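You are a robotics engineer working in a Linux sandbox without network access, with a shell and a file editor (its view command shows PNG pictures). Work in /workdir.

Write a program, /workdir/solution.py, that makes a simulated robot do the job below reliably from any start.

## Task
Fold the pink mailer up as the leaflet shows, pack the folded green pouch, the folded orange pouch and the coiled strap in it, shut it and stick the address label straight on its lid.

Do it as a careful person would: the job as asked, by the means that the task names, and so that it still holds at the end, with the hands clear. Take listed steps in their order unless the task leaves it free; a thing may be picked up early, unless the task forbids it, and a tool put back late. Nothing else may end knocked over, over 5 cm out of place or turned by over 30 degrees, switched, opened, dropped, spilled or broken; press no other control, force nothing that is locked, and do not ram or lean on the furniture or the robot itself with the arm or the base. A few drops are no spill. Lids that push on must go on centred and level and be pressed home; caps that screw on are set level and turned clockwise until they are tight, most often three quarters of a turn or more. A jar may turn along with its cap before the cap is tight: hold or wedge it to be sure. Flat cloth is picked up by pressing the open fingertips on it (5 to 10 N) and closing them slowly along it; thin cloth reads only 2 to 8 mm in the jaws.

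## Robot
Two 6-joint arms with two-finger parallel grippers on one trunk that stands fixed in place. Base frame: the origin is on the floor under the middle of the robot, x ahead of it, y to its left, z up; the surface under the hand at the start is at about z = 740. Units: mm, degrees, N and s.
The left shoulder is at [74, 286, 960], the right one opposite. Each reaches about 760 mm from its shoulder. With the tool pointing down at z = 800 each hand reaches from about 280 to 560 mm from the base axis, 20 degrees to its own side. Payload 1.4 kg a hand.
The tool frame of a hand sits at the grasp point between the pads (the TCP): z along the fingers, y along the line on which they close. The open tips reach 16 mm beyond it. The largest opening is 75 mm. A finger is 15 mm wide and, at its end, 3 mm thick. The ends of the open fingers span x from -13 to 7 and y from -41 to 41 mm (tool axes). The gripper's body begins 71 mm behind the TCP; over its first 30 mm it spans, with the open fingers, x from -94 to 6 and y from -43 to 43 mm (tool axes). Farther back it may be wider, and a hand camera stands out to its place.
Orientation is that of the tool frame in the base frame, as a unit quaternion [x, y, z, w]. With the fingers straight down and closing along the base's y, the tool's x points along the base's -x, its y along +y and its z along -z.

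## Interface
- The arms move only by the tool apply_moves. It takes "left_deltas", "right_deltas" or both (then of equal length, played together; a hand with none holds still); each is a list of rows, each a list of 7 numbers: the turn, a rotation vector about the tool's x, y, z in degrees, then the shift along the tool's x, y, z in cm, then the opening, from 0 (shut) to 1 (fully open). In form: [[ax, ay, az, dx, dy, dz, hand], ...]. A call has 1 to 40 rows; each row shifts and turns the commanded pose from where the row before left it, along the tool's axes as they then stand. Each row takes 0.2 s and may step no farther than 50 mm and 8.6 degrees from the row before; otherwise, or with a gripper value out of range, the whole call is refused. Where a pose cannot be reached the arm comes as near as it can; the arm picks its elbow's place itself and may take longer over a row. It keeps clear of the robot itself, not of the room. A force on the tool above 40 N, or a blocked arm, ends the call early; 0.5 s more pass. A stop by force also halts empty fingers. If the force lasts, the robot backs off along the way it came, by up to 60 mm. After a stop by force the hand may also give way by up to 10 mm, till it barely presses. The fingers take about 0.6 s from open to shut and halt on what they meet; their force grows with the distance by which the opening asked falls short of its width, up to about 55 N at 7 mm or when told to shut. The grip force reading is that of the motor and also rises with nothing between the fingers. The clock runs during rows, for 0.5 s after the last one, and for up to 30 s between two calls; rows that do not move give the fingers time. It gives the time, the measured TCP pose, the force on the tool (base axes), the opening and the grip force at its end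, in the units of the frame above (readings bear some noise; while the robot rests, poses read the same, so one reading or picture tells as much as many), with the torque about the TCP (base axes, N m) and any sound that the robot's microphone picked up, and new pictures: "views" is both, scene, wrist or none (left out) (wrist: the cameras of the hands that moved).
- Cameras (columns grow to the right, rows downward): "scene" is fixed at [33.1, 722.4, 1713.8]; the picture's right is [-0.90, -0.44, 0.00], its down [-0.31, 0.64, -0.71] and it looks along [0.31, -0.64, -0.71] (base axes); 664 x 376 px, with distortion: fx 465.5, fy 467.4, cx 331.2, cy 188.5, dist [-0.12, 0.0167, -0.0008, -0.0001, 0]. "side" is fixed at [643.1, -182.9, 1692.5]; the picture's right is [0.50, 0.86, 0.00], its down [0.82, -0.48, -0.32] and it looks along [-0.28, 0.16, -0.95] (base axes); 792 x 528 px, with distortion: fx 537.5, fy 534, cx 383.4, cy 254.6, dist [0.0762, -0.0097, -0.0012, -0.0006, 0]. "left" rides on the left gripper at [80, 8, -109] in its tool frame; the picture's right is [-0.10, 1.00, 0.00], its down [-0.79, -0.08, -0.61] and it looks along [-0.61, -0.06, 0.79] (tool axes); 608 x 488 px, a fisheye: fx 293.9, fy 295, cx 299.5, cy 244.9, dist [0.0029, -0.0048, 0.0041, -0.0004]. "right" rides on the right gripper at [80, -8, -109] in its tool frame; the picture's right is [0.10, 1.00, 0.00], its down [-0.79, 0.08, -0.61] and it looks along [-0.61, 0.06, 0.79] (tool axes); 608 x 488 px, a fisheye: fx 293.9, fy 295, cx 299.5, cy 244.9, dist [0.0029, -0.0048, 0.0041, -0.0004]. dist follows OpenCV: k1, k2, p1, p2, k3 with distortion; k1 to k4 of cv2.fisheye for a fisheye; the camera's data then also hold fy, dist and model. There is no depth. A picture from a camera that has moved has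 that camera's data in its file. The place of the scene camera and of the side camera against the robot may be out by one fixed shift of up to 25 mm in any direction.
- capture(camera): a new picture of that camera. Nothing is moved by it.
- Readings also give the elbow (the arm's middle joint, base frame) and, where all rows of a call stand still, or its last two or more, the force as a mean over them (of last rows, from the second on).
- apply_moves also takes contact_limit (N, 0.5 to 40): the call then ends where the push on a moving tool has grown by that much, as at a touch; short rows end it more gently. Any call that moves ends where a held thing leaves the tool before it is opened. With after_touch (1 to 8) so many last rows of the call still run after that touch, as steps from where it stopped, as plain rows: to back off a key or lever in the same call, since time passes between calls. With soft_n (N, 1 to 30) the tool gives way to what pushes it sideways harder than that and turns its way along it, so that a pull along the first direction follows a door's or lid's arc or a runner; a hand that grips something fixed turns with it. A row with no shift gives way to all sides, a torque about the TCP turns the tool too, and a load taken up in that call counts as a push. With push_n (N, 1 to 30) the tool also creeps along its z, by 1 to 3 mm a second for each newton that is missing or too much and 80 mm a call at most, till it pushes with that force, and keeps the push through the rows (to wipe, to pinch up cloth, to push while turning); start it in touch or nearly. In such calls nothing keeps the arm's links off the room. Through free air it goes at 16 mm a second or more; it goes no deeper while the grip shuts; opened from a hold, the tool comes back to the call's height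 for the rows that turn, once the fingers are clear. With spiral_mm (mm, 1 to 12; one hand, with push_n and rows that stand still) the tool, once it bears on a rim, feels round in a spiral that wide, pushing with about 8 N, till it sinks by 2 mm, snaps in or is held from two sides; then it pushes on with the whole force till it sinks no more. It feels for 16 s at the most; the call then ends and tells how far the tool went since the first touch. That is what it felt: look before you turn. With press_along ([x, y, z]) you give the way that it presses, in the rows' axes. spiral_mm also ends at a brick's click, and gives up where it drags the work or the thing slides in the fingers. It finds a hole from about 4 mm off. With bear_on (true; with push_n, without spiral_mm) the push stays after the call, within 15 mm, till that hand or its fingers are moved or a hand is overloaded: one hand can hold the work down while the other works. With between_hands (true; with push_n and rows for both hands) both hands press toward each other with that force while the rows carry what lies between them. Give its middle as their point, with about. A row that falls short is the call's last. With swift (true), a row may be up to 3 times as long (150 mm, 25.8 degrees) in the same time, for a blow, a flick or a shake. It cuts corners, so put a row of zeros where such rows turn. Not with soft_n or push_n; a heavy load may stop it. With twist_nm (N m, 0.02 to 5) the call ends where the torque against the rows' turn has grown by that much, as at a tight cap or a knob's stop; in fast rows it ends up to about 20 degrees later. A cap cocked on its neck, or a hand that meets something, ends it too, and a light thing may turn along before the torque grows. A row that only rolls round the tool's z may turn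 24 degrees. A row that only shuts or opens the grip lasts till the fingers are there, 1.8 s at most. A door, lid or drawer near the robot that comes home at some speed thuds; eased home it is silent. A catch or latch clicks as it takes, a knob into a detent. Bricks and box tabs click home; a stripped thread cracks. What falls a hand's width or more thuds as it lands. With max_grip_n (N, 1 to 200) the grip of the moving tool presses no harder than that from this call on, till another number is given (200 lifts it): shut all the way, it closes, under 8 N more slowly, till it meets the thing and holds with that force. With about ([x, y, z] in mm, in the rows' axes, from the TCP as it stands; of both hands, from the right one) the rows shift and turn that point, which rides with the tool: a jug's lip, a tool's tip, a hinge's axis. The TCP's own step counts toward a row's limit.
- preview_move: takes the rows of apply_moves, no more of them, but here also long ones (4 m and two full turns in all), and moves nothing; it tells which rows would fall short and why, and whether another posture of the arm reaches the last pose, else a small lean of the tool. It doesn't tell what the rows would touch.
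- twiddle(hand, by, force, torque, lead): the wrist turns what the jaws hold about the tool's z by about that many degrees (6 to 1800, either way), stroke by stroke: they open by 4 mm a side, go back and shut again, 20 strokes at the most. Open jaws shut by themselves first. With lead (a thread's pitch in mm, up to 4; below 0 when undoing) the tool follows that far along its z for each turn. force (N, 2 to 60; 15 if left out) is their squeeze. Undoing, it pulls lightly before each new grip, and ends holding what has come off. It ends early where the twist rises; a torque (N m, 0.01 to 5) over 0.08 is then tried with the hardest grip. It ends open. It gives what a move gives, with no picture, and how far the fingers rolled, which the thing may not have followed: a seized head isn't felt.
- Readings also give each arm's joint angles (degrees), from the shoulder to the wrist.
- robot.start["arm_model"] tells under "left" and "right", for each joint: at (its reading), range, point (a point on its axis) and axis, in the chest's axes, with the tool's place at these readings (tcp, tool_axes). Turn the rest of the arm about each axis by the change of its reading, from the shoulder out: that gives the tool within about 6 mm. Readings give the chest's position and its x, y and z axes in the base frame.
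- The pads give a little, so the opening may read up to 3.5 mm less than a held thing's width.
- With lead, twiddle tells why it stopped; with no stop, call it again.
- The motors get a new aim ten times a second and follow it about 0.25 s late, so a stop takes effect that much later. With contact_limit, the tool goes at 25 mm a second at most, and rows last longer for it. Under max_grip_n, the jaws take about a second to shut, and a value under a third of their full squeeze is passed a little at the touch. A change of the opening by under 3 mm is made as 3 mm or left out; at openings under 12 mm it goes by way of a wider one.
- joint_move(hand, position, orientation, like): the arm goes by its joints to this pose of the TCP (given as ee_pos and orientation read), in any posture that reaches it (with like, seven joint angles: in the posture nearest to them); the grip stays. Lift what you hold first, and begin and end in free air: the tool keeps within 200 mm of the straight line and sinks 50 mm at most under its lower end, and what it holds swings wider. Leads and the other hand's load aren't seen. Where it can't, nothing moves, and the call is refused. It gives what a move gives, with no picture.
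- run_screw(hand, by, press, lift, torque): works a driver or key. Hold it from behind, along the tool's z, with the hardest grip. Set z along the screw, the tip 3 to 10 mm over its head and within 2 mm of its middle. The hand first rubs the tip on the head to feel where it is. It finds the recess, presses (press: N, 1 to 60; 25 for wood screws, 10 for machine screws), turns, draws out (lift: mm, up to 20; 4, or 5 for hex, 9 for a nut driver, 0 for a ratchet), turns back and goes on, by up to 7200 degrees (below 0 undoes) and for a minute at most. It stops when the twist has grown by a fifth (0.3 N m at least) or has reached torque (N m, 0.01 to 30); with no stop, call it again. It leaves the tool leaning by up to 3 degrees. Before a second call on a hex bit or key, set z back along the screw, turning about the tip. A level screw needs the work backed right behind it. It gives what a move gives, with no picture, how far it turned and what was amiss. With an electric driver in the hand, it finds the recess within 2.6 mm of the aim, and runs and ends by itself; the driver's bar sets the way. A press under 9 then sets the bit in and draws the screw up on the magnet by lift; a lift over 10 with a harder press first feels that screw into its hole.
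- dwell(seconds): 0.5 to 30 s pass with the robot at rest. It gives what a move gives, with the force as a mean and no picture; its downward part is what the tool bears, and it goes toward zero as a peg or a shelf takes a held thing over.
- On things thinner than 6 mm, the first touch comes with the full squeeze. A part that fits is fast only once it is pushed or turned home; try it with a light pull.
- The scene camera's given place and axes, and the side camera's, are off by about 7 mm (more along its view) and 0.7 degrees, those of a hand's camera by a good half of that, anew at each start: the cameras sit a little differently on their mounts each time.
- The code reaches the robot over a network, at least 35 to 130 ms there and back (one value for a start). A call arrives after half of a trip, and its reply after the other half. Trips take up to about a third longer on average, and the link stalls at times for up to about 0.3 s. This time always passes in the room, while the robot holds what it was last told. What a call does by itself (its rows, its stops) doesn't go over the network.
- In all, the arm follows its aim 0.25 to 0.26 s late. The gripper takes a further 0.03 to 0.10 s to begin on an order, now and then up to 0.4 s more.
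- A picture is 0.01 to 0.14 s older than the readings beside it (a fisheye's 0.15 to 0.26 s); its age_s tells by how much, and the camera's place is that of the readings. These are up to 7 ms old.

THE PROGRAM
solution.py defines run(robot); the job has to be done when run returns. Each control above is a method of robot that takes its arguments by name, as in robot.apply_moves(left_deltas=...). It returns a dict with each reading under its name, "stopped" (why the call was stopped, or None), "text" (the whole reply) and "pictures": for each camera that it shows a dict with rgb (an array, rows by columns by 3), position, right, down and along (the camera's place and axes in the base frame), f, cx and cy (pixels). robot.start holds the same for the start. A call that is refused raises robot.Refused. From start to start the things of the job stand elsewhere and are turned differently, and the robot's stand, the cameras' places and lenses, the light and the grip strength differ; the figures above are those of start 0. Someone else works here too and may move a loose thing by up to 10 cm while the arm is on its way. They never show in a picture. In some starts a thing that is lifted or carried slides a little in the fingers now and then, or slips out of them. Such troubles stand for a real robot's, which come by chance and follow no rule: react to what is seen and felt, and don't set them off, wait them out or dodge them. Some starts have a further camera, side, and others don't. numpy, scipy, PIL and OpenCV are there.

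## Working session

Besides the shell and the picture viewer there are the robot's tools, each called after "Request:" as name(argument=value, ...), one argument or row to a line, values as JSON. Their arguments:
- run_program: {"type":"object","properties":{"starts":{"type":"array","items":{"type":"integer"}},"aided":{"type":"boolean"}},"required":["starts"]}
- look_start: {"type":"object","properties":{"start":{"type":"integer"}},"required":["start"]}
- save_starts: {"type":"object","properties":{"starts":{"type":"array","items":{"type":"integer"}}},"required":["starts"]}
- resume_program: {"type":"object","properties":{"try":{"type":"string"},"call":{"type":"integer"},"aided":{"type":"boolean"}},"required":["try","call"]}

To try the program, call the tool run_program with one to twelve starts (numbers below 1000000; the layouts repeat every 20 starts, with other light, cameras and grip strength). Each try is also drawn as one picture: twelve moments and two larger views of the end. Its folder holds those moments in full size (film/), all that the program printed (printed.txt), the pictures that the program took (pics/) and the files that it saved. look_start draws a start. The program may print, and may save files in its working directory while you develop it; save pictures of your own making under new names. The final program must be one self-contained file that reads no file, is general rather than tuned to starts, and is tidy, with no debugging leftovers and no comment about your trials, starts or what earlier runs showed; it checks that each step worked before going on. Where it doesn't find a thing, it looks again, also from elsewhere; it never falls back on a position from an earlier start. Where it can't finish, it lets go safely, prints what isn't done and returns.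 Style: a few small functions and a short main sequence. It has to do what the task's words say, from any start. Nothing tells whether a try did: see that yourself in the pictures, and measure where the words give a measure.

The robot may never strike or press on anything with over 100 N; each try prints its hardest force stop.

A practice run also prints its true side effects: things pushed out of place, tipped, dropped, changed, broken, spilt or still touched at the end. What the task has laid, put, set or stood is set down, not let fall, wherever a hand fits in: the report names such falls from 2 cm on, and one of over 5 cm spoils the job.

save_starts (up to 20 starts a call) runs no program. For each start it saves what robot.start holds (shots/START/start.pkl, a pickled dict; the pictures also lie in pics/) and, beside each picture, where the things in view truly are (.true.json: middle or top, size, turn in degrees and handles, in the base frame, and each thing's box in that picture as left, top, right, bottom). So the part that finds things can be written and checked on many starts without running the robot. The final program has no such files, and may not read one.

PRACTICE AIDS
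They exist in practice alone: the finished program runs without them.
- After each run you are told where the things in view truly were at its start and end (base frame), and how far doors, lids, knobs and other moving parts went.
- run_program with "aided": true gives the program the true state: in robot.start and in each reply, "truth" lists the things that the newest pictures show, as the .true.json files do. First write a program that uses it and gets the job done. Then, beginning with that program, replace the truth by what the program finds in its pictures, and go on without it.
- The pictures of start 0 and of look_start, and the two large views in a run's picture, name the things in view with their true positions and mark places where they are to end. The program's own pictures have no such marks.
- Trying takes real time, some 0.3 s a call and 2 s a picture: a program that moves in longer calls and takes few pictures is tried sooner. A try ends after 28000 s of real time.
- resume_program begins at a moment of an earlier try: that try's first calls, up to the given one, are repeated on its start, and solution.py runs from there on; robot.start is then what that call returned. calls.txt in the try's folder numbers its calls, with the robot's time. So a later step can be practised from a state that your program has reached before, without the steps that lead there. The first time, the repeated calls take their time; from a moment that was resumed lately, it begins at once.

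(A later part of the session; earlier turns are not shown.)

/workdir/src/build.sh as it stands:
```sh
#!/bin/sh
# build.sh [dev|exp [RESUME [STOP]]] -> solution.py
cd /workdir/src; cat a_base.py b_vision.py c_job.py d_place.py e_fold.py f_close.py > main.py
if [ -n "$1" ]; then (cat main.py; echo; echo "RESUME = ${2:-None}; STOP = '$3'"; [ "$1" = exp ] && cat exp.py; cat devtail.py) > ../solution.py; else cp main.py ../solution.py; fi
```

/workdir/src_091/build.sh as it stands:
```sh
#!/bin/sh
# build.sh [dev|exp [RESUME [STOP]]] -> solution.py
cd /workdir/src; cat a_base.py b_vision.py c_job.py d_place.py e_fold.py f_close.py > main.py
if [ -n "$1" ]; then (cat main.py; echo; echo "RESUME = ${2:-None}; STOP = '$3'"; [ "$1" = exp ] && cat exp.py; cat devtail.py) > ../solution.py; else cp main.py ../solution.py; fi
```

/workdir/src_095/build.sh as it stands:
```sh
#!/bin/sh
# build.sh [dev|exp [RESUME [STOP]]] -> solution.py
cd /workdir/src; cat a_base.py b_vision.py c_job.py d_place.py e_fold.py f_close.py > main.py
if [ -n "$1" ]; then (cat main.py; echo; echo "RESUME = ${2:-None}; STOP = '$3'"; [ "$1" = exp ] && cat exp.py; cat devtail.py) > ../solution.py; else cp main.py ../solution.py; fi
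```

Request:
resume_program(
  try="096_start55",
  call=397,
  aided=true,
)

```text
start 55: the program ran to its end; ended at 768 s after 55 calls; force stops 0; side effects: none; picture: runs/098_start55/film.png
truly, at the start (base frame, mm): pink mailer middle [380.0, 85.0, 741.0], turned -78.0 degrees; folded green pouch middle [600.0, -187.0, 749.0], turned 40.0 degrees; pink mailer inside top [384.0, 86.0, 743.0], turned -78.0 degrees; folded orange pouch middle [467.0, -198.0, 749.0], turned -178.0 degrees; coiled strap middle [599.0, -76.0, 749.0], turned 105.0 degrees; address label middle [617.0, 423.0, 815.0], turned -97.0 degrees; pink mailer front wall middle [295.0, 66.0, 741.0], turned to 0.0 degrees (shut 90.0, open 0.0); pink mailer left front ear middle [271.0, 181.0, 741.0], turned to -0.0 degrees (shut 90.0, open 0.0); pink mailer right front ear middle [322.0, -48.0, 741.0], turned to -0.0 degrees (shut 90.0, open 0.0); pink mailer left outer wall middle [353.0, 208.0, 741.0], turned to -0.0 degrees (shut 90.0, open 0.0); pink mailer right inner wall middle [422.0, -104.0, 741.0], turned to 0.0 degrees (shut 90.0, open 0.0); pink mailer left wall top middle [346.0, 241.0, 741.0], turned to 0.0 degrees (shut 90.0, open 0.0); pink mailer right wall top middle [414.0, -72.0, 741.0], turned to 0.0 degrees (shut 90.0, open 0.0); pink mailer right outer wall middle [407.0, -39.0, 741.0], turned to -0.0 degrees (shut 90.0, open 0.0); pink mailer left inner wall middle [339.0, 274.0, 741.0], turned to 0.0 degrees (shut 90.0, open 0.0); pink mailer back wall middle [465.0, 104.0, 741.0], turned to -0.0 degrees (shut 90.0, open 0.0)
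truly, at the end (base frame, mm): pink mailer middle [398.0, 3.0, 741.0], turned -93.0 degrees; folded green pouch middle [463.0, -442.0, 749.0], turned 12.0 degrees; pink mailer inside top [402.0, 3.0, 743.0], turned -93.0 degrees; folded orange pouch middle [445.0, -335.0, 749.0], turned -153.0 degrees; coiled strap middle [317.0, -332.0, 749.0], turned 129.0 degrees; address label middle [617.0, 423.0, 815.0], turned -97.0 degrees; pink mailer right lid wing middle [450.0, -106.0, 858.0], turned to 0.0 degrees (shut 90.0, open 0.0); pink mailer left lid wing middle [460.0, 107.0, 858.0], turned to 1.0 degrees (shut 90.0, open 0.0); pink mailer left wall top middle [403.0, 96.0, 803.0], turned to 83.5 degrees (shut 90.0, open 0.0); pink mailer right wall top middle [393.0, -89.0, 803.0], turned to 84.0 degrees (shut 90.0, open 0.0); pink mailer left front ear middle [371.0, 98.0, 771.0], turned to 89.5 degrees (shut 90.0, open 0.0); pink mailer left outer wall middle [403.0, 99.0, 772.0], turned to 89.6 degrees (shut 90.0, open 0.0); pink mailer right outer wall middle [393.0, -92.0, 772.0], turned to 89.6 degrees (shut 90.0, open 0.0); pink mailer left inner wall middle [402.0, 92.0, 773.0], turned to 95.7 degrees (shut 90.0, open 0.0); pink mailer right front ear middle [362.0, -87.0, 771.0], turned to 89.5 degrees (shut 90.0, open 0.0); pink mailer right inner wall middle [394.0, -85.0, 773.0], turned to 95.3 degrees (shut 90.0, open 0.0)
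truly, parts that move: pink mailer front wall turns from 90 (shut) to 0 (open) degrees: 0 at the start, 0 to 92.4 on the way, 89.6 at the end; pink mailer left front ear turns from 90 (shut) to 0 (open) degrees: -0 at the start, -0 to 90.3 on the way, 89.5 at the end; pink mailer right front ear turns from 90 (shut) to 0 (open) degrees: -0 at the start, -0 to 90.1 on the way, 89.5 at the end; pink mailer left outer wall turns from 90 (shut) to 0 (open) degrees: -0 at the start, -0 to 90.4 on the way, 89.6 at the end; pink mailer right inner wall turns from 90 (shut) to 0 (open) degrees: 0 at the start, 0 to 106.7 on the way, 95.3 at the end; pink mailer left wall top turns from 90 (shut) to 0 (open) degrees: 0 at the start, 0 to 97.1 on the way, 83.5 at the end; pink mailer right wall top turns from 90 (shut) to 0 (open) degrees: 0 at the start, 0 to 98.1 on the way, 84 at the end; pink mailer right outer wall turns from 90 (shut) to 0 (open) degrees: -0 at the start, -0 to 90.4 on the way, 89.6 at the end
Stopped: dev stop. Not done: pack, close mailer, label mailer, check lid.
```

```bash
cd /workdir; grep "raise_side\|catch_up\|\.\. " runs/098_start55/trace.txt | head -30 | cut -c1-215 | sed -E 's/ +> / /; s/ g0.0//g; s/ 0d / /g'
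```

```text
420  719 raise_side:1669>travel:755 | r [216 26 135] e[ 0 -2 1] 1d F[-1 1 1] | Linn=95.7 Lout=89.6 Ltop=83.5 Rtop=1.4
421  721 raise_side:1670 | r [179 27 72] e[-0 -1 -0] 1d F[ 0 0 -1] | Rout=38.7
422  724 raise_side:1671 | r [ 80 23 106] e[-2 -5 -1] 1d F[ 1 -0 0] | Rinn=25.5 Rtop=4.7 Rout=88.4
423  726 raise_side:1673 | r [94 26 77] e[-5 -2 7] 1d F[1 0 2] g15.4 | l [-47 -20  1] e[-3 -4 -1] 1d F[-2 0 23] | Rtop=6.2 Rinn=27.5 Rout=90.4 Rbe=90
424  727 catch_up:777 | r [97 26 74] e[-3 -2 4] 1d F[0 1 2] g15.4 | Rtop=6 Rinn=27 Linn=96 Rout=90 Lout=90 Ltop=84
425  728 catch_up:777 | r [99 24 69] e[ 0 -4 -1] F[2 1 3] g15.4 | Rinn=26
426  730 raise_side:1675 | r [90 22 65] e[-7 -6 -1] 1d F[6 1 3] g22.1 | l [-44 -18  3] e[ 0 -2 0] 1d F[-7 -1 22] | Rtop=34.8 Rinn=33.4 Rout=90.4 Linn=95.7 Lout=89.6 Rfe=90
427  731 raise_side:1676 | r [89 21 60] e[-4 -7 -3] 1d F[4 3 8] g23.0 | l [-44 -18  3] e[ 0 -2 -0] 1d F[-7 -1 24] | Rtop=50.7 Rinn=37.6 Ltop=83.5
428  733 raise_side:1677 | r [96 20 42] e[ 8 -8 -11] 2d F[-2 2 6] g30.1 | l [-49 -20  1] e[-5 -4 -2] 1d F[-1 -0 24] | Rtop=98.1 Rout=88.5 Rbe=89 Rinn=38.3 Rfe=89
429  734 raise_side:1678 | r [89 19 38] e[ 7 -9 -9] 2d F[-1 0 3] g42.2 | l [-49 -20  1] e[-5 -4 -2] 1d F[-2 -1 24] | Rtop=92.9 Rout=87.6 Rinn=30.9
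430  735 raise_side:1680 | r [83 19 34] e[ 8 -9 -9] 2d F[-0 -1 0] g56.6 | l [-49 -20  1] e[-5 -4 -2] 1d F[-1 -1 24] | Rout=87.9 Rtop=90.6 Rinn=29.5
435   745   .. seat_side:1711 ['heard: click, click']
```

```bash
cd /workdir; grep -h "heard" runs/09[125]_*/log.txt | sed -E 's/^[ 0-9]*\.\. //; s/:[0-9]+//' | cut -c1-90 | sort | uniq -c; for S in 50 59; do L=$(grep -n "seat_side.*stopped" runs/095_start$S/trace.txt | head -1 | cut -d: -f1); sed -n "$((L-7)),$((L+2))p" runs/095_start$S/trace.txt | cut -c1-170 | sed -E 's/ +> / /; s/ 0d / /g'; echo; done
```

```text
     36 seat_side ['heard: click, click']
391  656 raise_side:1675 | r [89 24 63] e[-0 -4 1] 1d F[1 3 5] g32.4 | l [-47 -20  1] e[-3 -4 -2] 1d F[-2 -0 23] g0.0 | Rtop=47.7 Rinn=24.1 Rfe=90
392  657 raise_side:1676 | r [94 20 47] e[ 6 -8 -6] 3d F[-2 1 7] g29.7 | l [-53 -21 -1] e[-9 -5 -4] 2d F[ 0 0 23] g0.0 | Rtop=91.4 Rout=87.0 Rbe=89 Rinn=29.8 Rfe=89
393  658 raise_side:1677 | r [85 21 43] e[ 4 -7 -5] 2d F[ 1 -1 1] g42.3 | l [-51 -22 -1] e[-7 -6 -3] 1d F[-0 -0 21] g0.0 | Rtop=92.9 Rout=90.1 Rbe=90 Rinn=20.7 Rfe=90
394  659 raise_side:1679 | r [80 21 37] e[ 5 -7 -6] 2d F[-0 2 0] g56.7 | l [-50 -20 -0] e[-6 -4 -3] 1d F[-0 -0 23] g0.0 | Rtop=92.0 Rout=90.3 Rinn=20.1
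394   659  SEAT_SIDE 1
395  662 seat_side:1702 | r [80 30 20] e[0 0 2] 1d F[ 1 -2 2] g36.3 | l [-50 -20  0] e[-6 -4 -3] 1d F[ 1 -1 23] g0.0 | Rinn=51.0 Rout=89.8 Rtop=98.6
396  663 seat_side:1704 | l [-47 -18  3] e[-3 -2 0] 1d F[-1 -1 10] g0.0 | Rinn=50.9
397   664   .. seat_side:1706 ['stopped in row 4 (left hand): the force on the tool passed its limit at 40 N (the readings are from after the stop); the commanded pose is
397  664 seat_side:1706 | r [86 34 22] e[-7 4 4] 1d F[-1 -1 -1] g16.8 | Rbe=89 Rinn=94.9 Rout=89.2 Rtop=75.8 box=(413, -42, -90, 0)
397   664   TROUBLE stopped in row 4 (left hand): the force on the tool passed its limit at 40 N (the readings are from after the stop); the commanded pose is now the mea

367   629  SEAT_SIDE -1
368  633 seat_side:1702 | r [ 52 -17  1] e[ 8 -1 -2] 2d F[ 1 -1 23] g0.0 | l [-73 33 20] e[6 3 2] 1d F[-1 -1 -1] g35.1 | Linn=67.5 Lout=89.3 Ltop=85.9 Lfe=89 Lbe=91 b
369  634 seat_side:1704 | r [ 50 -14  3] e[6 2 0] 1d F[ 0 0 11] g0.0 | Linn=67.4 Ltop=86.2 back=84
370  636 seat_side:1706 | l [-84 32 20] e[9 2 2] 3d F[ 0 -2 2] g9.0 | Linn=110.5 Lout=90.0 Ltop=69.6 Lfe=90 Lbe=90 Rout=0.4 box=(426, -15, -98, 0)
371  638 seat_side:1708 | l [-85 30 17] e[8 0 4] 3d F[-1 -4 18] g9.0 | Linn=110.6 Ltop=69.5
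372   639   .. seat_side:1710 ['heard: click, click']
372  639 seat_side:1710 | l [-85 31 14] e[8 1 1] 2d F[-1 -3 15] g9.8 | Lout=89.7 Linn=100.1 Ltop=80.2 back=86
373   641   .. seat_side:1714 ['stopped in row 4 (left hand): the force on the tool passed its limit at 45 N (the readings are from after the stop); the commanded pose is
373  641 seat_side:1714 | l [-84 32 15] e[-2 2 -3] 2d F[ 1 0 -1] g16.0 | Lout=89.6 Linn=99.7 Ltop=79.5 front=88 back=88 box=(427, -15, -98, 0)
373   641   TROUBLE stopped in row 4 (left hand): the force on the tool passed its limit at 45 N (the readings are from after the stop); the commanded pose is now the mea
```

```bash
cd /workdir; sh src/build.sh dev; rm -rf src_099; cp -r src src_099; python -c "import ast;ast.parse(open('solution.py').read())"
```

```text
(no output)
```

Request:
run_program(
  starts=[45,48,55,61,62,63,66,69,72,73,74,76],
  aided=true,
)

```text
start 45: the program ran to its end; ended at 247 s after 191 calls; force stops 0; side effects: none; picture: runs/099_start45/film.png
truly, at the start (base frame, mm): pink mailer middle [429.0, -98.0, 741.0], turned 22.0 degrees; folded green pouch middle [445.0, -383.0, 749.0], turned -138.0 degrees; pink mailer inside top [428.0, -94.0, 743.0], turned 22.0 degrees; folded orange pouch middle [319.0, -340.0, 749.0], turned 15.0 degrees; coiled strap middle [621.0, -200.0, 749.0], turned 158.0 degrees; address label middle [398.0, 289.0, 815.0], turned -101.0 degrees; pink mailer left lid wing middle [266.0, 23.0, 741.0], turned to 0.0 degrees (shut 90.0, open 0.0); pink mailer left front ear middle [352.0, -221.0, 741.0], turned to -0.0 degrees (shut 90.0, open 0.0); pink mailer left back ear middle [289.0, -62.0, 741.0], turned to 0.0 degrees (shut 90.0, open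 0.0); pink mailer lid middle [365.0, 62.0, 741.0], turned to -0.0 degrees (shut 90.0, open 0.0); pink mailer left wall top middle [281.0, -157.0, 741.0], turned to 0.0 degrees (shut 90.0, open 0.0); pink mailer left outer wall middle [312.0, -145.0, 741.0], turned to -0.0 degrees (shut 90.0, open 0.0); pink mailer left inner wall middle [250.0, -170.0, 741.0], turned to 0.0 degrees (shut 90.0, open 0.0); pink mailer back wall middle [397.0, -17.0, 741.0], turned to -0.0 degrees (shut 90.0, open 0.0); pink mailer tuck flap middle [335.0, 138.0, 741.0], turned to -0.0 degrees (shut 90.0, open 0.0); pink mailer front wall middle [462.0, -178.0, 741.0], turned to 0.0 degrees (shut 90.0, open 0.0)
truly, at the end (base frame, mm): pink mailer middle [351.0, -83.0, 742.0], turned -85.0 degrees; folded green pouch middle [502.0, -421.0, 749.0], turned -166.0 degrees; pink mailer inside top [355.0, -83.0, 743.0], turned -85.0 degrees; folded orange pouch middle [393.0, -460.0, 749.0], turned 3.0 degrees; coiled strap middle [487.0, -530.0, 749.0], turned 177.0 degrees; address label middle [398.0, 289.0, 815.0], turned -101.0 degrees; pink mailer left wall top middle [337.0, 77.0, 742.0], turned to 0.0 degrees (shut 90.0, open 0.0); pink mailer left inner wall middle [333.0, 110.0, 742.0], turned to 0.0 degrees (shut 90.0, open 0.0); pink mailer left outer wall middle [340.0, 43.0, 742.0], turned to 0.0 degrees (shut 90.0, open 0.0); pink mailer right inner wall middle [369.0, -276.0, 742.0], turned to 0.0 degrees (shut 90.0, open 0.0); pink mailer right wall top middle [366.0, -243.0, 742.0], turned to -0.0 degrees (shut 90.0, open 0.0); pink mailer left front ear middle [255.0, 26.0, 742.0], turned to 0.0 degrees (shut 90.0, open 0.0); pink mailer right outer wall middle [363.0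, -209.0, 742.0], turned to 0.0 degrees (shut 90.0, open 0.0); pink mailer right front ear middle [277.0, -208.0, 742.0], turned to 0.0 degrees (shut 90.0, open 0.0); pink mailer left back ear middle [426.0, 42.0, 742.0], turned to 0.1 degrees (shut 90.0, open 0.0); pink mailer right back ear middle [448.0, -192.0, 742.0], turned to 0.0 degrees (shut 90.0, open 0.0)
truly, parts that move: pink mailer left lid wing turns from 90 (shut) to 0 (open) degrees: 0 at the start, -0.1 to 0.3 on the way, 0 at the end; pink mailer left front ear turns from 90 (shut) to 0 (open) degrees: -0 at the start, -0 to -0 on the way, 0 at the end; pink mailer left back ear turns from 90 (shut) to 0 (open) degrees: 0 at the start, 0 to 0.2 on the way, 0.1 at the end; pink mailer lid turns from 90 (shut) to 0 (open) degrees: -0 at the start, -0 to 0.2 on the way, 0 at the end; pink mailer left wall top turns from 90 (shut) to 0 (open) degrees: 0 at the start, 0 to 0 on the way, 0 at the end; pink mailer left outer wall turns from 90 (shut) to 0 (open) degrees: -0 at the start, -0 to -0 on the way, 0 at the end; pink mailer left inner wall turns from 90 (shut) to 0 (open) degrees: 0 at the start, 0 to 0 on the way, 0 at the end; pink mailer back wall turns from 90 (shut) to 0 (open) degrees: -0 at the start, -0 to -0 on the way, -0 at the end
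Stopped: could not slide the blank. Not done: make room, fold walls, fold sides, pack, close mailer, label mailer, check lid.

start 48: the program ran to its end; ended at 1027 s after 626 calls; force stops 0; side effects: none; picture: runs/099_start48/film.png
truly, at the start (base frame, mm): pink mailer middle [270.0, 82.0, 741.0], turned -106.0 degrees; folded green pouch middle [364.0, -282.0, 749.0], turned 103.0 degrees; pink mailer inside top [274.0, 81.0, 743.0], turned -106.0 degrees; folded orange pouch middle [226.0, -296.0, 749.0], turned 157.0 degrees; coiled strap middle [231.0, -198.0, 749.0], turned -46.0 degrees; address label middle [428.0, 273.0, 815.0], turned -83.0 degrees; pink mailer right lid wing middle [408.0, -68.0, 741.0], turned to 0.0 degrees (shut 90.0, open 0.0); pink mailer right back ear middle [321.0, -54.0, 741.0], turned to 0.0 degrees (shut 90.0, open 0.0); pink mailer right inner wall middle [218.0, -104.0, 741.0], turned to 0.0 degrees (shut 90.0, open 0.0); pink mailer front wall middle [187.0, 106.0, 741.0], turned to 0.0 degrees (shut 90.0, open 0.0); pink mailer right wall top middle [227.0, -72.0, 741.0], turned to 0.0 degrees (shut 90.0, open 0.0); pink mailer back wall middle [354.0, 59.0, 741.0], turned to -0.0 degrees (shut 90.0, open 0.0); pink mailer right outer wall middle [236.0, -39.0, 741.0], turned to -0.0 degrees (shut 90.0, open 0.0); pink mailer left outer wall middle [305.0, 204.0, 741.0], turned to -0.0 degrees (shut 90.0, open 0.0); pink mailer right front ear middle [156.0, -7.0, 741.0], turned to -0.0 degrees (shut 90.0, open 0.0); pink mailer left front ear middle [220.0, 219.0, 741.0], turned to -0.0 degrees (shut 90.0, open 0.0)
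truly, at the end (base frame, mm): pink mailer middle [420.0, -56.0, 741.0], turned -92.0 degrees; folded green pouch middle [430.0, -34.0, 752.0], turned -94.0 degrees; pink mailer inside top [424.0, -57.0, 743.0], turned -92.0 degrees; coiled strap middle [426.0, -108.0, 752.0], turned 119.0 degrees; address label middle [424.0, -76.0, 802.0], turned -92.0 degrees; pink mailer right wall top middle [417.0, -149.0, 803.0], turned to 84.6 degrees (shut 90.0, open 0.0); pink mailer left wall top middle [424.0, 36.0, 803.0], turned to 86.1 degrees (shut 90.0, open 0.0); pink mailer right outer wall middle [417.0, -152.0, 772.0], turned to 89.6 degrees (shut 90.0, open 0.0); pink mailer left front ear middle [392.0, 37.0, 771.0], turned to 89.5 degrees (shut 90.0, open 0.0); pink mailer right lid wing middle [418.0, -140.0, 778.0], turned to 91.8 degrees (shut 90.0, open 0.0); pink mailer left outer wall middle [424.0, 40.0, 772.0], turned to 89.6 degrees (shut 90.0, open 0.0); pink mailer right inner wall middle [417.0, -145.0, 773.0], turned to 94.7 degrees (shut 90.0, open 0.0); pink mailer left lid wing middle [424.0, 26.0, 778.0], turned to 96.1 degrees (shut 90.0, open 0.0); pink mailer left inner wall middle [423.0, 32.0, 773.0], turned to 93.2 degrees (shut 90.0, open 0.0); pink mailer right back ear middle [448.0, -150.0, 770.0], turned to 89.5 degrees (shut 90.0, open 0.0); pink mailer left back ear middle [454.0, 35.0, 770.0], turned to 89.5 degrees (shut 90.0, open 0.0)
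truly, parts that move: pink mailer right lid wing turns from 90 (shut) to 0 (open) degrees: 0 at the start, 0 to 162.7 on the way, 91.8 at the end; pink mailer right back ear turns from 90 (shut) to 0 (open) degrees: 0 at the start, -31.7 to 150.6 on the way, 89.5 at the end; pink mailer right inner wall turns from 90 (shut) to 0 (open) degrees: 0 at the start, 0 to 107.2 on the way, 94.7 at the end; pink mailer front wall turns from 90 (shut) to 0 (open) degrees: 0 at the start, 0 to 150.8 on the way, 89.2 at the end; pink mailer right wall top turns from 90 (shut) to 0 (open) degrees: 0 at the start, 0 to 99.3 on the way, 84.6 at the end; pink mailer back wall turns from 90 (shut) to 0 (open) degrees: -0 at the start, -0 to 149.1 on the way, 91.2 at the end; pink mailer right outer wall turns from 90 (shut) to 0 (open) degrees: -0 at the start, -0.1 to 90.5 on the way, 89.6 at the end; pink mailer left outer wall turns from 90 (shut) to 0 (open) degrees: -0 at the start, -0.1 to 90.4 on the way, 89.6 at the end
The mailer is folded, packed, shut and labelled.

start 55: the program ran to its end; ended at 1059 s after 617 calls; force stops 0; side effects: none; picture: runs/099_start55/film.png
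truly, at the start (base frame, mm): pink mailer middle [380.0, 85.0, 741.0], turned -78.0 degrees; folded green pouch middle [600.0, -187.0, 749.0], turned 40.0 degrees; pink mailer inside top [384.0, 86.0, 743.0], turned -78.0 degrees; folded orange pouch middle [467.0, -198.0, 749.0], turned -178.0 degrees; coiled strap middle [599.0, -76.0, 749.0], turned 105.0 degrees; address label middle [617.0, 423.0, 815.0], turned -97.0 degrees; pink mailer front wall middle [295.0, 66.0, 741.0], turned to 0.0 degrees (shut 90.0, open 0.0); pink mailer left front ear middle [271.0, 181.0, 741.0], turned to -0.0 degrees (shut 90.0, open 0.0); pink mailer right front ear middle [322.0, -48.0, 741.0], turned to -0.0 degrees (shut 90.0, open 0.0); pink mailer left outer wall middle [353.0, 208.0, 741.0], turned to -0.0 degrees (shut 90.0, open 0.0); pink mailer right inner wall middle [422.0, -104.0, 741.0], turned to 0.0 degrees (shut 90.0, open 0.0); pink mailer left wall top middle [346.0, 241.0, 741.0], turned to 0.0 degrees (shut 90.0, open 0.0); pink mailer right wall top middle [414.0, -72.0, 741.0], turned to 0.0 degrees (shut 90.0, open 0.0); pink mailer right outer wall middle [407.0, -39.0, 741.0], turned to -0.0 degrees (shut 90.0, open 0.0); pink mailer left inner wall middle [339.0, 274.0, 741.0], turned to 0.0 degrees (shut 90.0, open 0.0); pink mailer back wall middle [465.0, 104.0, 741.0], turned to -0.0 degrees (shut 90.0, open 0.0)
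truly, at the end (base frame, mm): pink mailer middle [402.0, 1.0, 741.0], turned -96.0 degrees; folded green pouch middle [413.0, 20.0, 752.0], turned 85.0 degrees; pink mailer inside top [405.0, 1.0, 743.0], turned -96.0 degrees; folded orange pouch middle [408.0, 22.0, 770.0], turned -95.0 degrees; coiled strap middle [406.0, -55.0, 752.0], turned -110.0 degrees; address label middle [395.0, -18.0, 802.0], turned -95.0 degrees; pink mailer right wall top middle [393.0, -91.0, 803.0], turned to 86.5 degrees (shut 90.0, open 0.0); pink mailer left wall top middle [410.0, 94.0, 803.0], turned to 85.6 degrees (shut 90.0, open 0.0); pink mailer right outer wall middle [392.0, -94.0, 772.0], turned to 89.6 degrees (shut 90.0, open 0.0); pink mailer left front ear middle [379.0, 97.0, 771.0], turned to 89.5 degrees (shut 90.0, open 0.0); pink mailer right lid wing middle [394.0, -82.0, 778.0], turned to 93.1 degrees (shut 90.0, open 0.0); pink mailer right inner wall middle [393.0, -87.0, 773.0], turned to 92.8 degrees (shut 90.0, open 0.0); pink mailer left outer wall middle [411.0, 97.0, 772.0], turned to 89.6 degrees (shut 90.0, open 0.0); pink mailer right front ear middle [361.0, -88.0, 771.0], turned to 89.5 degrees (shut 90.0, open 0.0); pink mailer left lid wing middle [410.0, 83.0, 778.0], turned to 94.9 degrees (shut 90.0, open 0.0); pink mailer left inner wall middle [410.0, 90.0, 773.0], turned to 93.7 degrees (shut 90.0, open 0.0)
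truly, parts that move: pink mailer front wall turns from 90 (shut) to 0 (open) degrees: 0 at the start, 0 to 149.7 on the way, 89.4 at the end; pink mailer left front ear turns from 90 (shut) to 0 (open) degrees: -0 at the start, -39.7 to 156.2 on the way, 89.5 at the end; pink mailer right front ear turns from 90 (shut) to 0 (open) degrees: -0 at the start, -39.7 to 155.4 on the way, 89.5 at the end; pink mailer left outer wall turns from 90 (shut) to 0 (open) degrees: -0 at the start, -0.1 to 90.4 on the way, 89.6 at the end; pink mailer right inner wall turns from 90 (shut) to 0 (open) degrees: 0 at the start, 0 to 108 on the way, 92.8 at the end; pink mailer left wall top turns from 90 (shut) to 0 (open) degrees: 0 at the start, 0 to 99.1 on the way, 85.6 at the end; pink mailer right wall top turns from 90 (shut) to 0 (open) degrees: 0 at the start, 0 to 99.4 on the way, 86.5 at the end; pink mailer right outer wall turns from 90 (shut) to 0 (open) degrees: -0 at the start, -0.1 to 90.4 on the way, 89.6 at the end
The mailer is folded, packed, shut and labelled.

start 61: the program ran to its end; ended at 982 s after 577 calls; force stops 0; side effects: none; picture: runs/099_start61/film.png
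truly, at the start (base frame, mm): pink mailer middle [390.0, 30.0, 741.0], turned -79.0 degrees; folded green pouch middle [590.0, -368.0, 749.0], turned -75.0 degrees; pink mailer inside top [394.0, 31.0, 743.0], turned -79.0 degrees; folded orange pouch middle [447.0, -394.0, 749.0], turned 95.0 degrees; coiled strap middle [584.0, -140.0, 749.0], turned -96.0 degrees; address label middle [617.0, 230.0, 815.0], turned -74.0 degrees; pink mailer left inner wall middle [353.0, 220.0, 741.0], turned to 0.0 degrees (shut 90.0, open 0.0); pink mailer left wall top middle [359.0, 188.0, 741.0], turned to 0.0 degrees (shut 90.0, open 0.0); pink mailer left outer wall middle [366.0, 154.0, 741.0], turned to -0.0 degrees (shut 90.0, open 0.0); pink mailer left front ear middle [283.0, 129.0, 741.0], turned to -0.0 degrees (shut 90.0, open 0.0); pink mailer left back ear middle [452.0, 162.0, 741.0], turned to 0.0 degrees (shut 90.0, open 0.0); pink mailer left lid wing middle [539.0, 168.0, 741.0], turned to 0.0 degrees (shut 90.0, open 0.0)
truly, at the end (base frame, mm): pink mailer middle [406.0, -36.0, 741.0], turned -88.0 degrees; folded green pouch middle [416.0, -20.0, 752.0], turned 93.0 degrees; pink mailer inside top [410.0, -36.0, 743.0], turned -88.0 degrees; folded orange pouch middle [411.0, -21.0, 770.0], turned -87.0 degrees; coiled strap middle [420.0, -91.0, 752.0], turned 93.0 degrees; address label middle [407.0, -56.0, 802.0], turned -88.0 degrees; pink mailer right wall top middle [410.0, -129.0, 803.0], turned to 85.7 degrees (shut 90.0, open 0.0); pink mailer left wall top middle [402.0, 56.0, 803.0], turned to 85.3 degrees (shut 90.0, open 0.0); pink mailer right outer wall middle [410.0, -132.0, 772.0], turned to 89.6 degrees (shut 90.0, open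 0.0); pink mailer right front ear middle [378.0, -130.0, 771.0], turned to 89.5 degrees (shut 90.0, open 0.0); pink mailer right lid wing middle [410.0, -120.0, 778.0], turned to 91.9 degrees (shut 90.0, open 0.0); pink mailer left outer wall middle [402.0, 59.0, 772.0], turned to 89.6 degrees (shut 90.0, open 0.0); pink mailer right inner wall middle [409.0, -125.0, 773.0], turned to 93.6 degrees (shut 90.0, open 0.0); pink mailer left front ear middle [371.0, 55.0, 771.0], turned to 89.5 degrees (shut 90.0, open 0.0); pink mailer left lid wing middle [403.0, 46.0, 778.0], turned to 95.6 degrees (shut 90.0, open 0.0); pink mailer left inner wall middle [403.0, 52.0, 773.0], turned to 94.0 degrees (shut 90.0, open 0.0)
truly, parts that move: pink mailer left inner wall turns from 90 (shut) to 0 (open) degrees: 0 at the start, 0 to 109.8 on the way, 94 at the end; pink mailer left wall top turns from 90 (shut) to 0 (open) degrees: 0 at the start, 0 to 98.2 on the way, 85.3 at the end; pink mailer left outer wall turns from 90 (shut) to 0 (open) degrees: -0 at the start, -0.1 to 90.8 on the way, 89.6 at the end; pink mailer left front ear turns from 90 (shut) to 0 (open) degrees: -0 at the start, -27.9 to 150.3 on the way, 89.5 at the end; pink mailer left back ear turns from 90 (shut) to 0 (open) degrees: 0 at the start, -33.9 to 147.1 on the way, 89.5 at the end; pink mailer left lid wing turns from 90 (shut) to 0 (open) degrees: 0 at the start, 0 to 170.1 on the way, 95.6 at the end; pink mailer right inner wall turns from 90 (shut) to 0 (open) degrees: 0 at the start, 0 to 105.6 on the way, 93.6 at the end; pink mailer right wall top turns from 90 (shut) to 0 (open) degrees: 0 at the start, 0 to 98.4 on the way, 85.7 at the end
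The mailer is folded, packed, shut and labelled.

start 62: the program ran to its end; ended at 1033 s after 623 calls; force stops 0; side effects: none; picture: runs/099_start62/film.png
truly, at the start (base frame, mm): pink mailer middle [386.0, 62.0, 741.0], turned -87.0 degrees; folded green pouch middle [393.0, -261.0, 749.0], turned -82.0 degrees; pink mailer inside top [390.0, 62.0, 743.0], turned -87.0 degrees; folded orange pouch middle [282.0, -381.0, 749.0], turned -125.0 degrees; coiled strap middle [514.0, -123.0, 749.0], turned 172.0 degrees; address label middle [563.0, 319.0, 815.0], turned -85.0 degrees; pink mailer front wall middle [299.0, 57.0, 741.0], turned to 0.0 degrees (shut 90.0, open 0.0); pink mailer right inner wall middle [396.0, -131.0, 741.0], turned to 0.0 degrees (shut 90.0, open 0.0); pink mailer left front ear middle [294.0, 175.0, 741.0], turned to -0.0 degrees (shut 90.0, open 0.0); pink mailer right wall top middle [394.0, -98.0, 741.0], turned to 0.0 degrees (shut 90.0, open 0.0); pink mailer left outer wall middle [379.0, 188.0, 741.0], turned to -0.0 degrees (shut 90.0, open 0.0); pink mailer right outer wall middle [392.0, -64.0, 741.0], turned to -0.0 degrees (shut 90.0, open 0.0); pink mailer right front ear middle [306.0, -60.0, 741.0], turned to -0.0 degrees (shut 90.0, open 0.0); pink mailer left wall top middle [377.0, 222.0, 741.0], turned to 0.0 degrees (shut 90.0, open 0.0); pink mailer back wall middle [473.0, 67.0, 741.0], turned to -0.0 degrees (shut 90.0, open 0.0); pink mailer left inner wall middle [375.0, 255.0, 741.0], turned to 0.0 degrees (shut 90.0, open 0.0)
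truly, at the end (base frame, mm): pink mailer middle [416.0, -32.0, 741.0], turned -86.0 degrees; folded green pouch middle [421.0, -12.0, 752.0], turned 98.0 degrees; pink mailer inside top [420.0, -32.0, 743.0], turned -86.0 degrees; folded orange pouch middle [425.0, -14.0, 770.0], turned -90.0 degrees; coiled strap middle [429.0, -85.0, 752.0], turned -35.0 degrees; address label middle [420.0, -48.0, 802.0], turned -87.0 degrees; pink mailer left wall top middle [409.0, 61.0, 803.0], turned to 81.5 degrees (shut 90.0, open 0.0); pink mailer right wall top middle [423.0, -124.0, 803.0], turned to 81.8 degrees (shut 90.0, open 0.0); pink mailer left outer wall middle [409.0, 64.0, 772.0], turned to 89.6 degrees (shut 90.0, open 0.0); pink mailer right front ear middle [391.0, -126.0, 771.0], turned to 89.5 degrees (shut 90.0, open 0.0); pink mailer right outer wall middle [423.0, -128.0, 772.0], turned to 89.6 degrees (shut 90.0, open 0.0); pink mailer left lid wing middle [411.0, 50.0, 778.0], turned to 95.6 degrees (shut 90.0, open 0.0); pink mailer left inner wall middle [410.0, 57.0, 774.0], turned to 97.8 degrees (shut 90.0, open 0.0); pink mailer left front ear middle [378.0, 58.0, 771.0], turned to 89.5 degrees (shut 90.0, open 0.0); pink mailer right lid wing middle [423.0, -115.0, 778.0], turned to 93.5 degrees (shut 90.0, open 0.0); pink mailer right inner wall middle [422.0, -121.0, 773.0], turned to 97.4 degrees (shut 90.0, open 0.0)
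truly, parts that move: pink mailer front wall turns from 90 (shut) to 0 (open) degrees: 0 at the start, 0 to 139.8 on the way, 89.3 at the end; pink mailer right inner wall turns from 90 (shut) to 0 (open) degrees: 0 at the start, 0 to 104.1 on the way, 97.4 at the end; pink mailer left front ear turns from 90 (shut) to 0 (open) degrees: -0 at the start, -10.3 to 154.1 on the way, 89.5 at the end; pink mailer right wall top turns from 90 (shut) to 0 (open) degrees: 0 at the start, 0 to 98.5 on the way, 81.8 at the end; pink mailer left outer wall turns from 90 (shut) to 0 (open) degrees: -0 at the start, -0.1 to 91.7 on the way, 89.6 at the end; pink mailer right outer wall turns from 90 (shut) to 0 (open) degrees: -0 at the start, -0.1 to 90.8 on the way, 89.6 at the end; pink mailer right front ear turns from 90 (shut) to 0 (open) degrees: -0 at the start, -10.3 to 157 on the way, 89.5 at the end; pink mailer left wall top turns from 90 (shut) to 0 (open) degrees: 0 at the start, 0 to 90.1 on the way, 81.5 at the end
The mailer is folded, packed, shut and labelled.

start 63: the program ran to its end; ended at 1068 s after 651 calls; force stops 0; side effects: none; picture: runs/099_start63/film.png
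truly, at the start (base frame, mm): pink mailer middle [331.0, 190.0, 741.0], turned -98.0 degrees; folded green pouch middle [597.0, -19.0, 749.0], turned 33.0 degrees; pink mailer inside top [335.0, 189.0, 743.0], turned -98.0 degrees; folded orange pouch middle [414.0, -257.0, 749.0], turned 73.0 degrees; coiled strap middle [288.0, -168.0, 749.0], turned -82.0 degrees; address label middle [636.0, 461.0, 815.0], turned -56.0 degrees; pink mailer left outer wall middle [350.0, 315.0, 741.0], turned to -0.0 degrees (shut 90.0, open 0.0); pink mailer left wall top middle [355.0, 348.0, 741.0], turned to 0.0 degrees (shut 90.0, open 0.0); pink mailer left front ear middle [264.0, 318.0, 741.0], turned to -0.0 degrees (shut 90.0, open 0.0); pink mailer front wall middle [245.0, 202.0, 741.0], turned to 0.0 degrees (shut 90.0, open 0.0); pink mailer left back ear middle [433.0, 293.0, 741.0], turned to 0.0 degrees (shut 90.0, open 0.0); pink mailer back wall middle [417.0, 177.0, 741.0], turned to -0.0 degrees (shut 90.0, open 0.0); pink mailer left inner wall middle [360.0, 381.0, 741.0], turned to 0.0 degrees (shut 90.0, open 0.0); pink mailer left lid wing middle [518.0, 270.0, 741.0], turned to 0.0 degrees (shut 90.0, open 0.0); pink mailer lid middle [502.0, 164.0, 741.0], turned to -0.0 degrees (shut 90.0, open 0.0); pink mailer right outer wall middle [312.0, 64.0, 741.0], turned to -0.0 degrees (shut 90.0, open 0.0)
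truly, at the end (base frame, mm): address label middle [401.0, -8.0, 802.0], turned -96.0 degrees; pink mailer right wall top middle [394.0, -81.0, 803.0], turned to 84.3 degrees (shut 90.0, open 0.0); pink mailer left wall top middle [416.0, 103.0, 803.0], turned to 85.7 degrees (shut 90.0, open 0.0); pink mailer right outer wall middle [393.0, -85.0, 772.0], turned to 89.6 degrees (shut 90.0, open 0.0); pink mailer right inner wall middle [394.0, -77.0, 773.0], turned to 95.0 degrees (shut 90.0, open 0.0); pink mailer left outer wall middle [416.0, 106.0, 772.0], turned to 89.6 degrees (shut 90.0, open 0.0); pink mailer left inner wall middle [415.0, 99.0, 773.0], turned to 93.6 degrees (shut 90.0, open 0.0); pink mailer lid middle [405.0, 11.0, 800.0], turned to 91.2 degrees (shut 90.0, open 0.0); pink mailer front wall middle [348.0, 18.0, 772.0], turned to 89.3 degrees (shut 90.0, open 0.0); pink mailer back wall middle [460.0, 4.0, 772.0], turned to 91.1 degrees (shut 90.0, open 0.0); label feeder middle [671.0, 485.0, 777.0], turned -56.0 degrees
truly, parts that move: pink mailer left outer wall turns from 90 (shut) to 0 (open) degrees: -0 at the start, -0.1 to 90.7 on the way, 89.6 at the end; pink mailer left wall top turns from 90 (shut) to 0 (open) degrees: 0 at the start, 0 to 98.7 on the way, 85.7 at the end; pink mailer left front ear turns from 90 (shut) to 0 (open) degrees: -0 at the start, -24.9 to 159.6 on the way, 89.5 at the end; pink mailer front wall turns from 90 (shut) to 0 (open) degrees: 0 at the start, 0 to 145.4 on the way, 89.3 at the end; pink mailer left back ear turns from 90 (shut) to 0 (open) degrees: 0 at the start, -34.6 to 153 on the way, 89.5 at the end; pink mailer back wall turns from 90 (shut) to 0 (open) degrees: -0 at the start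, -0.1 to 149.8 on the way, 91.1 at the end; pink mailer left inner wall turns from 90 (shut) to 0 (open) degrees: 0 at the start, 0 to 110.6 on the way, 93.6 at the end; pink mailer left lid wing turns from 90 (shut) to 0 (open) degrees: 0 at the start, 0 to 172 on the way, 97.4 at the end
shut the lid: the lid is caught
The mailer is folded, packed, shut and labelled.

start 66: the program ran to its end; ended at 1024 s after 608 calls; force stops 0; side effects: none; picture: runs/099_start66/film.png
truly, at the start (base frame, mm): pink mailer middle [347.0, 92.0, 741.0], turned -85.0 degrees; folded green pouch middle [486.0, -96.0, 749.0], turned -116.0 degrees; pink mailer inside top [351.0, 92.0, 743.0], turned -85.0 degrees; folded orange pouch middle [464.0, -235.0, 749.0], turned 79.0 degrees; coiled strap middle [638.0, -176.0, 749.0], turned 63.0 degrees; address label middle [532.0, 389.0, 815.0], turned -86.0 degrees; pink mailer left outer wall middle [336.0, 218.0, 741.0], turned to -0.0 degrees (shut 90.0, open 0.0); pink mailer left wall top middle [333.0, 251.0, 741.0], turned to 0.0 degrees (shut 90.0, open 0.0); pink mailer left inner wall middle [331.0, 285.0, 741.0], turned to 0.0 degrees (shut 90.0, open 0.0); pink mailer left front ear middle [252.0, 202.0, 741.0], turned to -0.0 degrees (shut 90.0, open 0.0); pink mailer left back ear middle [422.0, 216.0, 741.0], turned to 0.0 degrees (shut 90.0, open 0.0); pink mailer front wall middle [260.0, 84.0, 741.0], turned to -0.0 degrees (shut 90.0, open 0.0); pink mailer back wall middle [434.0, 99.0, 741.0], turned to -0.0 degrees (shut 90.0, open 0.0); pink mailer left lid wing middle [510.0, 213.0, 741.0], turned to 0.0 degrees (shut 90.0, open 0.0); pink mailer lid middle [519.0, 106.0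, 741.0], turned to -0.0 degrees (shut 90.0, open 0.0); pink mailer right outer wall middle [357.0, -34.0, 741.0], turned to -0.0 degrees (shut 90.0, open 0.0)
truly, at the end (base frame, mm): pink mailer middle [410.0, 4.0, 741.0], turned -93.0 degrees; folded green pouch middle [419.0, 26.0, 752.0], turned -90.0 degrees; pink mailer inside top [414.0, 4.0, 743.0], turned -93.0 degrees; folded orange pouch middle [421.0, 29.0, 770.0], turned -92.0 degrees; address label middle [406.0, -16.0, 802.0], turned -92.0 degrees; pink mailer right wall top middle [406.0, -88.0, 803.0], turned to 84.4 degrees (shut 90.0, open 0.0); pink mailer left wall top middle [414.0, 97.0, 803.0], turned to 82.1 degrees (shut 90.0, open 0.0); pink mailer right outer wall middle [406.0, -92.0, 772.0], turned to 89.6 degrees (shut 90.0, open 0.0); pink mailer right lid wing middle [407.0, -78.0, 778.0], turned to 94.6 degrees (shut 90.0, open 0.0); pink mailer right inner wall middle [406.0, -84.0, 773.0], turned to 94.9 degrees (shut 90.0, open 0.0); pink mailer right front ear middle [374.0, -87.0, 771.0], turned to 89.5 degrees (shut 90.0, open 0.0); pink mailer left outer wall middle [414.0, 100.0, 772.0], turned to 89.6 degrees (shut 90.0, open 0.0); pink mailer left lid wing middle [414.0, 87.0, 778.0], turned to 94.3 degrees (shut 90.0, open 0.0); pink mailer left inner wall middle [414.0, 93.0, 773.0], turned to 97.1 degrees (shut 90.0, open 0.0); pink mailer right back ear middle [437.0, -90.0, 770.0], turned to 89.5 degrees (shut 90.0, open 0.0); pink mailer left back ear middle [445.0, 95.0, 770.0], turned to 89.5 degrees (shut 90.0, open 0.0)
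truly, parts that move: pink mailer left outer wall turns from 90 (shut) to 0 (open) degrees: -0 at the start, -0.1 to 90.9 on the way, 89.6 at the end; pink mailer left wall top turns from 90 (shut) to 0 (open) degrees: 0 at the start, -0.8 to 97.2 on the way, 82.1 at the end; pink mailer left inner wall turns from 90 (shut) to 0 (open) degrees: 0 at the start, 0 to 110.9 on the way, 97.1 at the end; pink mailer left front ear turns from 90 (shut) to 0 (open) degrees: -0 at the start, -17.4 to 156.5 on the way, 89.5 at the end; pink mailer left back ear turns from 90 (shut) to 0 (open) degrees: 0 at the start, -56.8 to 153.1 on the way, 89.5 at the end; pink mailer front wall turns from 90 (shut) to 0 (open) degrees: -0 at the start, -0 to 142.7 on the way, 89.2 at the end; pink mailer back wall turns from 90 (shut) to 0 (open) degrees: -0 at the start, -0 to 155.8 on the way, 91.2 at the end; pink mailer left lid wing turns from 90 (shut) to 0 (open) degrees: 0 at the start, 0 to 170.7 on the way, 94.3 at the end
straighten the mailer: the front wall is not between the fingers
The mailer is folded, packed, shut and labelled.

start 69: the program ran to its end; ended at 1086 s after 619 calls; force stops 0; side effects: none; picture: runs/099_start69/film.png
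truly, at the start (base frame, mm): pink mailer middle [310.0, 214.0, 741.0], turned -94.0 degrees; folded green pouch middle [414.0, -67.0, 749.0], turned -103.0 degrees; pink mailer inside top [314.0, 214.0, 743.0], turned -94.0 degrees; folded orange pouch middle [514.0, -87.0, 749.0], turned 99.0 degrees; coiled strap middle [216.0, -46.0, 749.0], turned -65.0 degrees; address label middle [409.0, 485.0, 815.0], turned -86.0 degrees; pink mailer front wall middle [224.0, 221.0, 741.0], turned to 0.0 degrees (shut 90.0, open 0.0); pink mailer left outer wall middle [320.0, 340.0, 741.0], turned to -0.0 degrees (shut 90.0, open 0.0); pink mailer left front ear middle [233.0, 338.0, 741.0], turned to -0.0 degrees (shut 90.0, open 0.0); pink mailer left wall top middle [322.0, 374.0, 741.0], turned to 0.0 degrees (shut 90.0, open 0.0); pink mailer back wall middle [397.0, 208.0, 741.0], turned to -0.0 degrees (shut 90.0, open 0.0); pink mailer left back ear middle [404.0, 325.0, 741.0], turned to 0.0 degrees (shut 90.0, open 0.0); pink mailer left inner wall middle [325.0, 407.0, 741.0], turned to 0.0 degrees (shut 90.0, open 0.0); pink mailer right outer wall middle [301.0, 88.0, 741.0], turned to -0.0 degrees (shut 90.0, open 0.0); pink mailer right front ear middle [216.0, 103.0, 741.0], turned to -0.0 degrees (shut 90.0, open 0.0); pink mailer right back ear middle [387.0, 91.0, 741.0], turned to 0.0 degrees (shut 90.0, open 0.0)
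truly, at the end (base frame, mm): pink mailer middle [422.0, -1.0, 741.0], turned -92.0 degrees; folded green pouch middle [431.0, 20.0, 752.0], turned -93.0 degrees; pink mailer inside top [426.0, -2.0, 743.0], turned -92.0 degrees; folded orange pouch middle [433.0, 20.0, 770.0], turned -94.0 degrees; coiled strap middle [431.0, -52.0, 752.0], turned 100.0 degrees; address label middle [424.0, -22.0, 802.0], turned -92.0 degrees; pink mailer right wall top middle [419.0, -94.0, 803.0], turned to 84.3 degrees (shut 90.0, open 0.0); pink mailer left wall top middle [425.0, 91.0, 803.0], turned to 85.8 degrees (shut 90.0, open 0.0); pink mailer right outer wall middle [419.0, -97.0, 772.0], turned to 89.6 degrees (shut 90.0, open 0.0); pink mailer right front ear middle [387.0, -93.0, 771.0], turned to 89.5 degrees (shut 90.0, open 0.0); pink mailer left front ear middle [393.0, 92.0, 771.0], turned to 89.5 degrees (shut 90.0, open 0.0); pink mailer right inner wall middle [419.0, -90.0, 773.0], turned to 95.0 degrees (shut 90.0, open 0.0); pink mailer right lid wing middle [420.0, -83.0, 778.0], turned to 97.9 degrees (shut 90.0, open 0.0); pink mailer left outer wall middle [425.0, 95.0, 772.0], turned to 89.6 degrees (shut 90.0, open 0.0); pink mailer left lid wing middle [425.0, 81.0, 778.0], turned to 95.0 degrees (shut 90.0, open 0.0); pink mailer left inner wall middle [425.0, 87.0, 773.0], turned to 93.5 degrees (shut 90.0, open 0.0)
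truly, parts that move: pink mailer front wall turns from 90 (shut) to 0 (open) degrees: 0 at the start, 0 to 151.3 on the way, 89.2 at the end; pink mailer left outer wall turns from 90 (shut) to 0 (open) degrees: -0 at the start, -0.1 to 90.5 on the way, 89.6 at the end; pink mailer left front ear turns from 90 (shut) to 0 (open) degrees: -0 at the start, -45.8 to 154.4 on the way, 89.5 at the end; pink mailer left wall top turns from 90 (shut) to 0 (open) degrees: 0 at the start, 0 to 99 on the way, 85.8 at the end; pink mailer back wall turns from 90 (shut) to 0 (open) degrees: -0 at the start, -0 to 149.3 on the way, 91.2 at the end; pink mailer left back ear turns from 90 (shut) to 0 (open) degrees: 0 at the start, -32.6 to 149.5 on the way, 89.5 at the end; pink mailer left inner wall turns from 90 (shut) to 0 (open) degrees: 0 at the start, 0 to 107.6 on the way, 93.5 at the end; pink mailer right outer wall turns from 90 (shut) to 0 (open) degrees: -0 at the start, -0.1 to 90.4 on the way, 89.6 at the end
The mailer is folded, packed, shut and labelled.

start 72: the program ran to its end; ended at 977 s after 570 calls; force stops 0; side effects: none; picture: runs/099_start72/film.png
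truly, at the start (base frame, mm): pink mailer middle [342.0, 41.0, 741.0], turned -82.0 degrees; folded green pouch middle [376.0, -414.0, 749.0], turned 169.0 degrees; pink mailer inside top [346.0, 41.0, 743.0], turned -82.0 degrees; folded orange pouch middle [498.0, -323.0, 749.0], turned 3.0 degrees; coiled strap middle [363.0, -241.0, 749.0], turned -155.0 degrees; address label middle [516.0, 321.0, 815.0], turned -85.0 degrees; pink mailer front wall middle [256.0, 29.0, 741.0], turned to -0.0 degrees (shut 90.0, open 0.0); pink mailer left front ear middle [242.0, 146.0, 741.0], turned to -0.0 degrees (shut 90.0, open 0.0); pink mailer left outer wall middle [326.0, 166.0, 741.0], turned to -0.0 degrees (shut 90.0, open 0.0); pink mailer left wall top middle [321.0, 200.0, 741.0], turned to 0.0 degrees (shut 90.0, open 0.0); pink mailer right front ear middle [273.0, -87.0, 741.0], turned to -0.0 degrees (shut 90.0, open 0.0); pink mailer left inner wall middle [317.0, 233.0, 741.0], turned to 0.0 degrees (shut 90.0, open 0.0); pink mailer back wall middle [429.0, 52.0, 741.0], turned to -0.0 degrees (shut 90.0, open 0.0); pink mailer left back ear middle [412.0, 169.0, 741.0], turned to 0.0 degrees (shut 90.0, open 0.0); pink mailer right outer wall middle [359.0, -85.0, 741.0], turned to -0.0 degrees (shut 90.0, open 0.0); pink mailer right wall top middle [364.0, -118.0, 741.0], turned to 0.0 degrees (shut 90.0, open 0.0)
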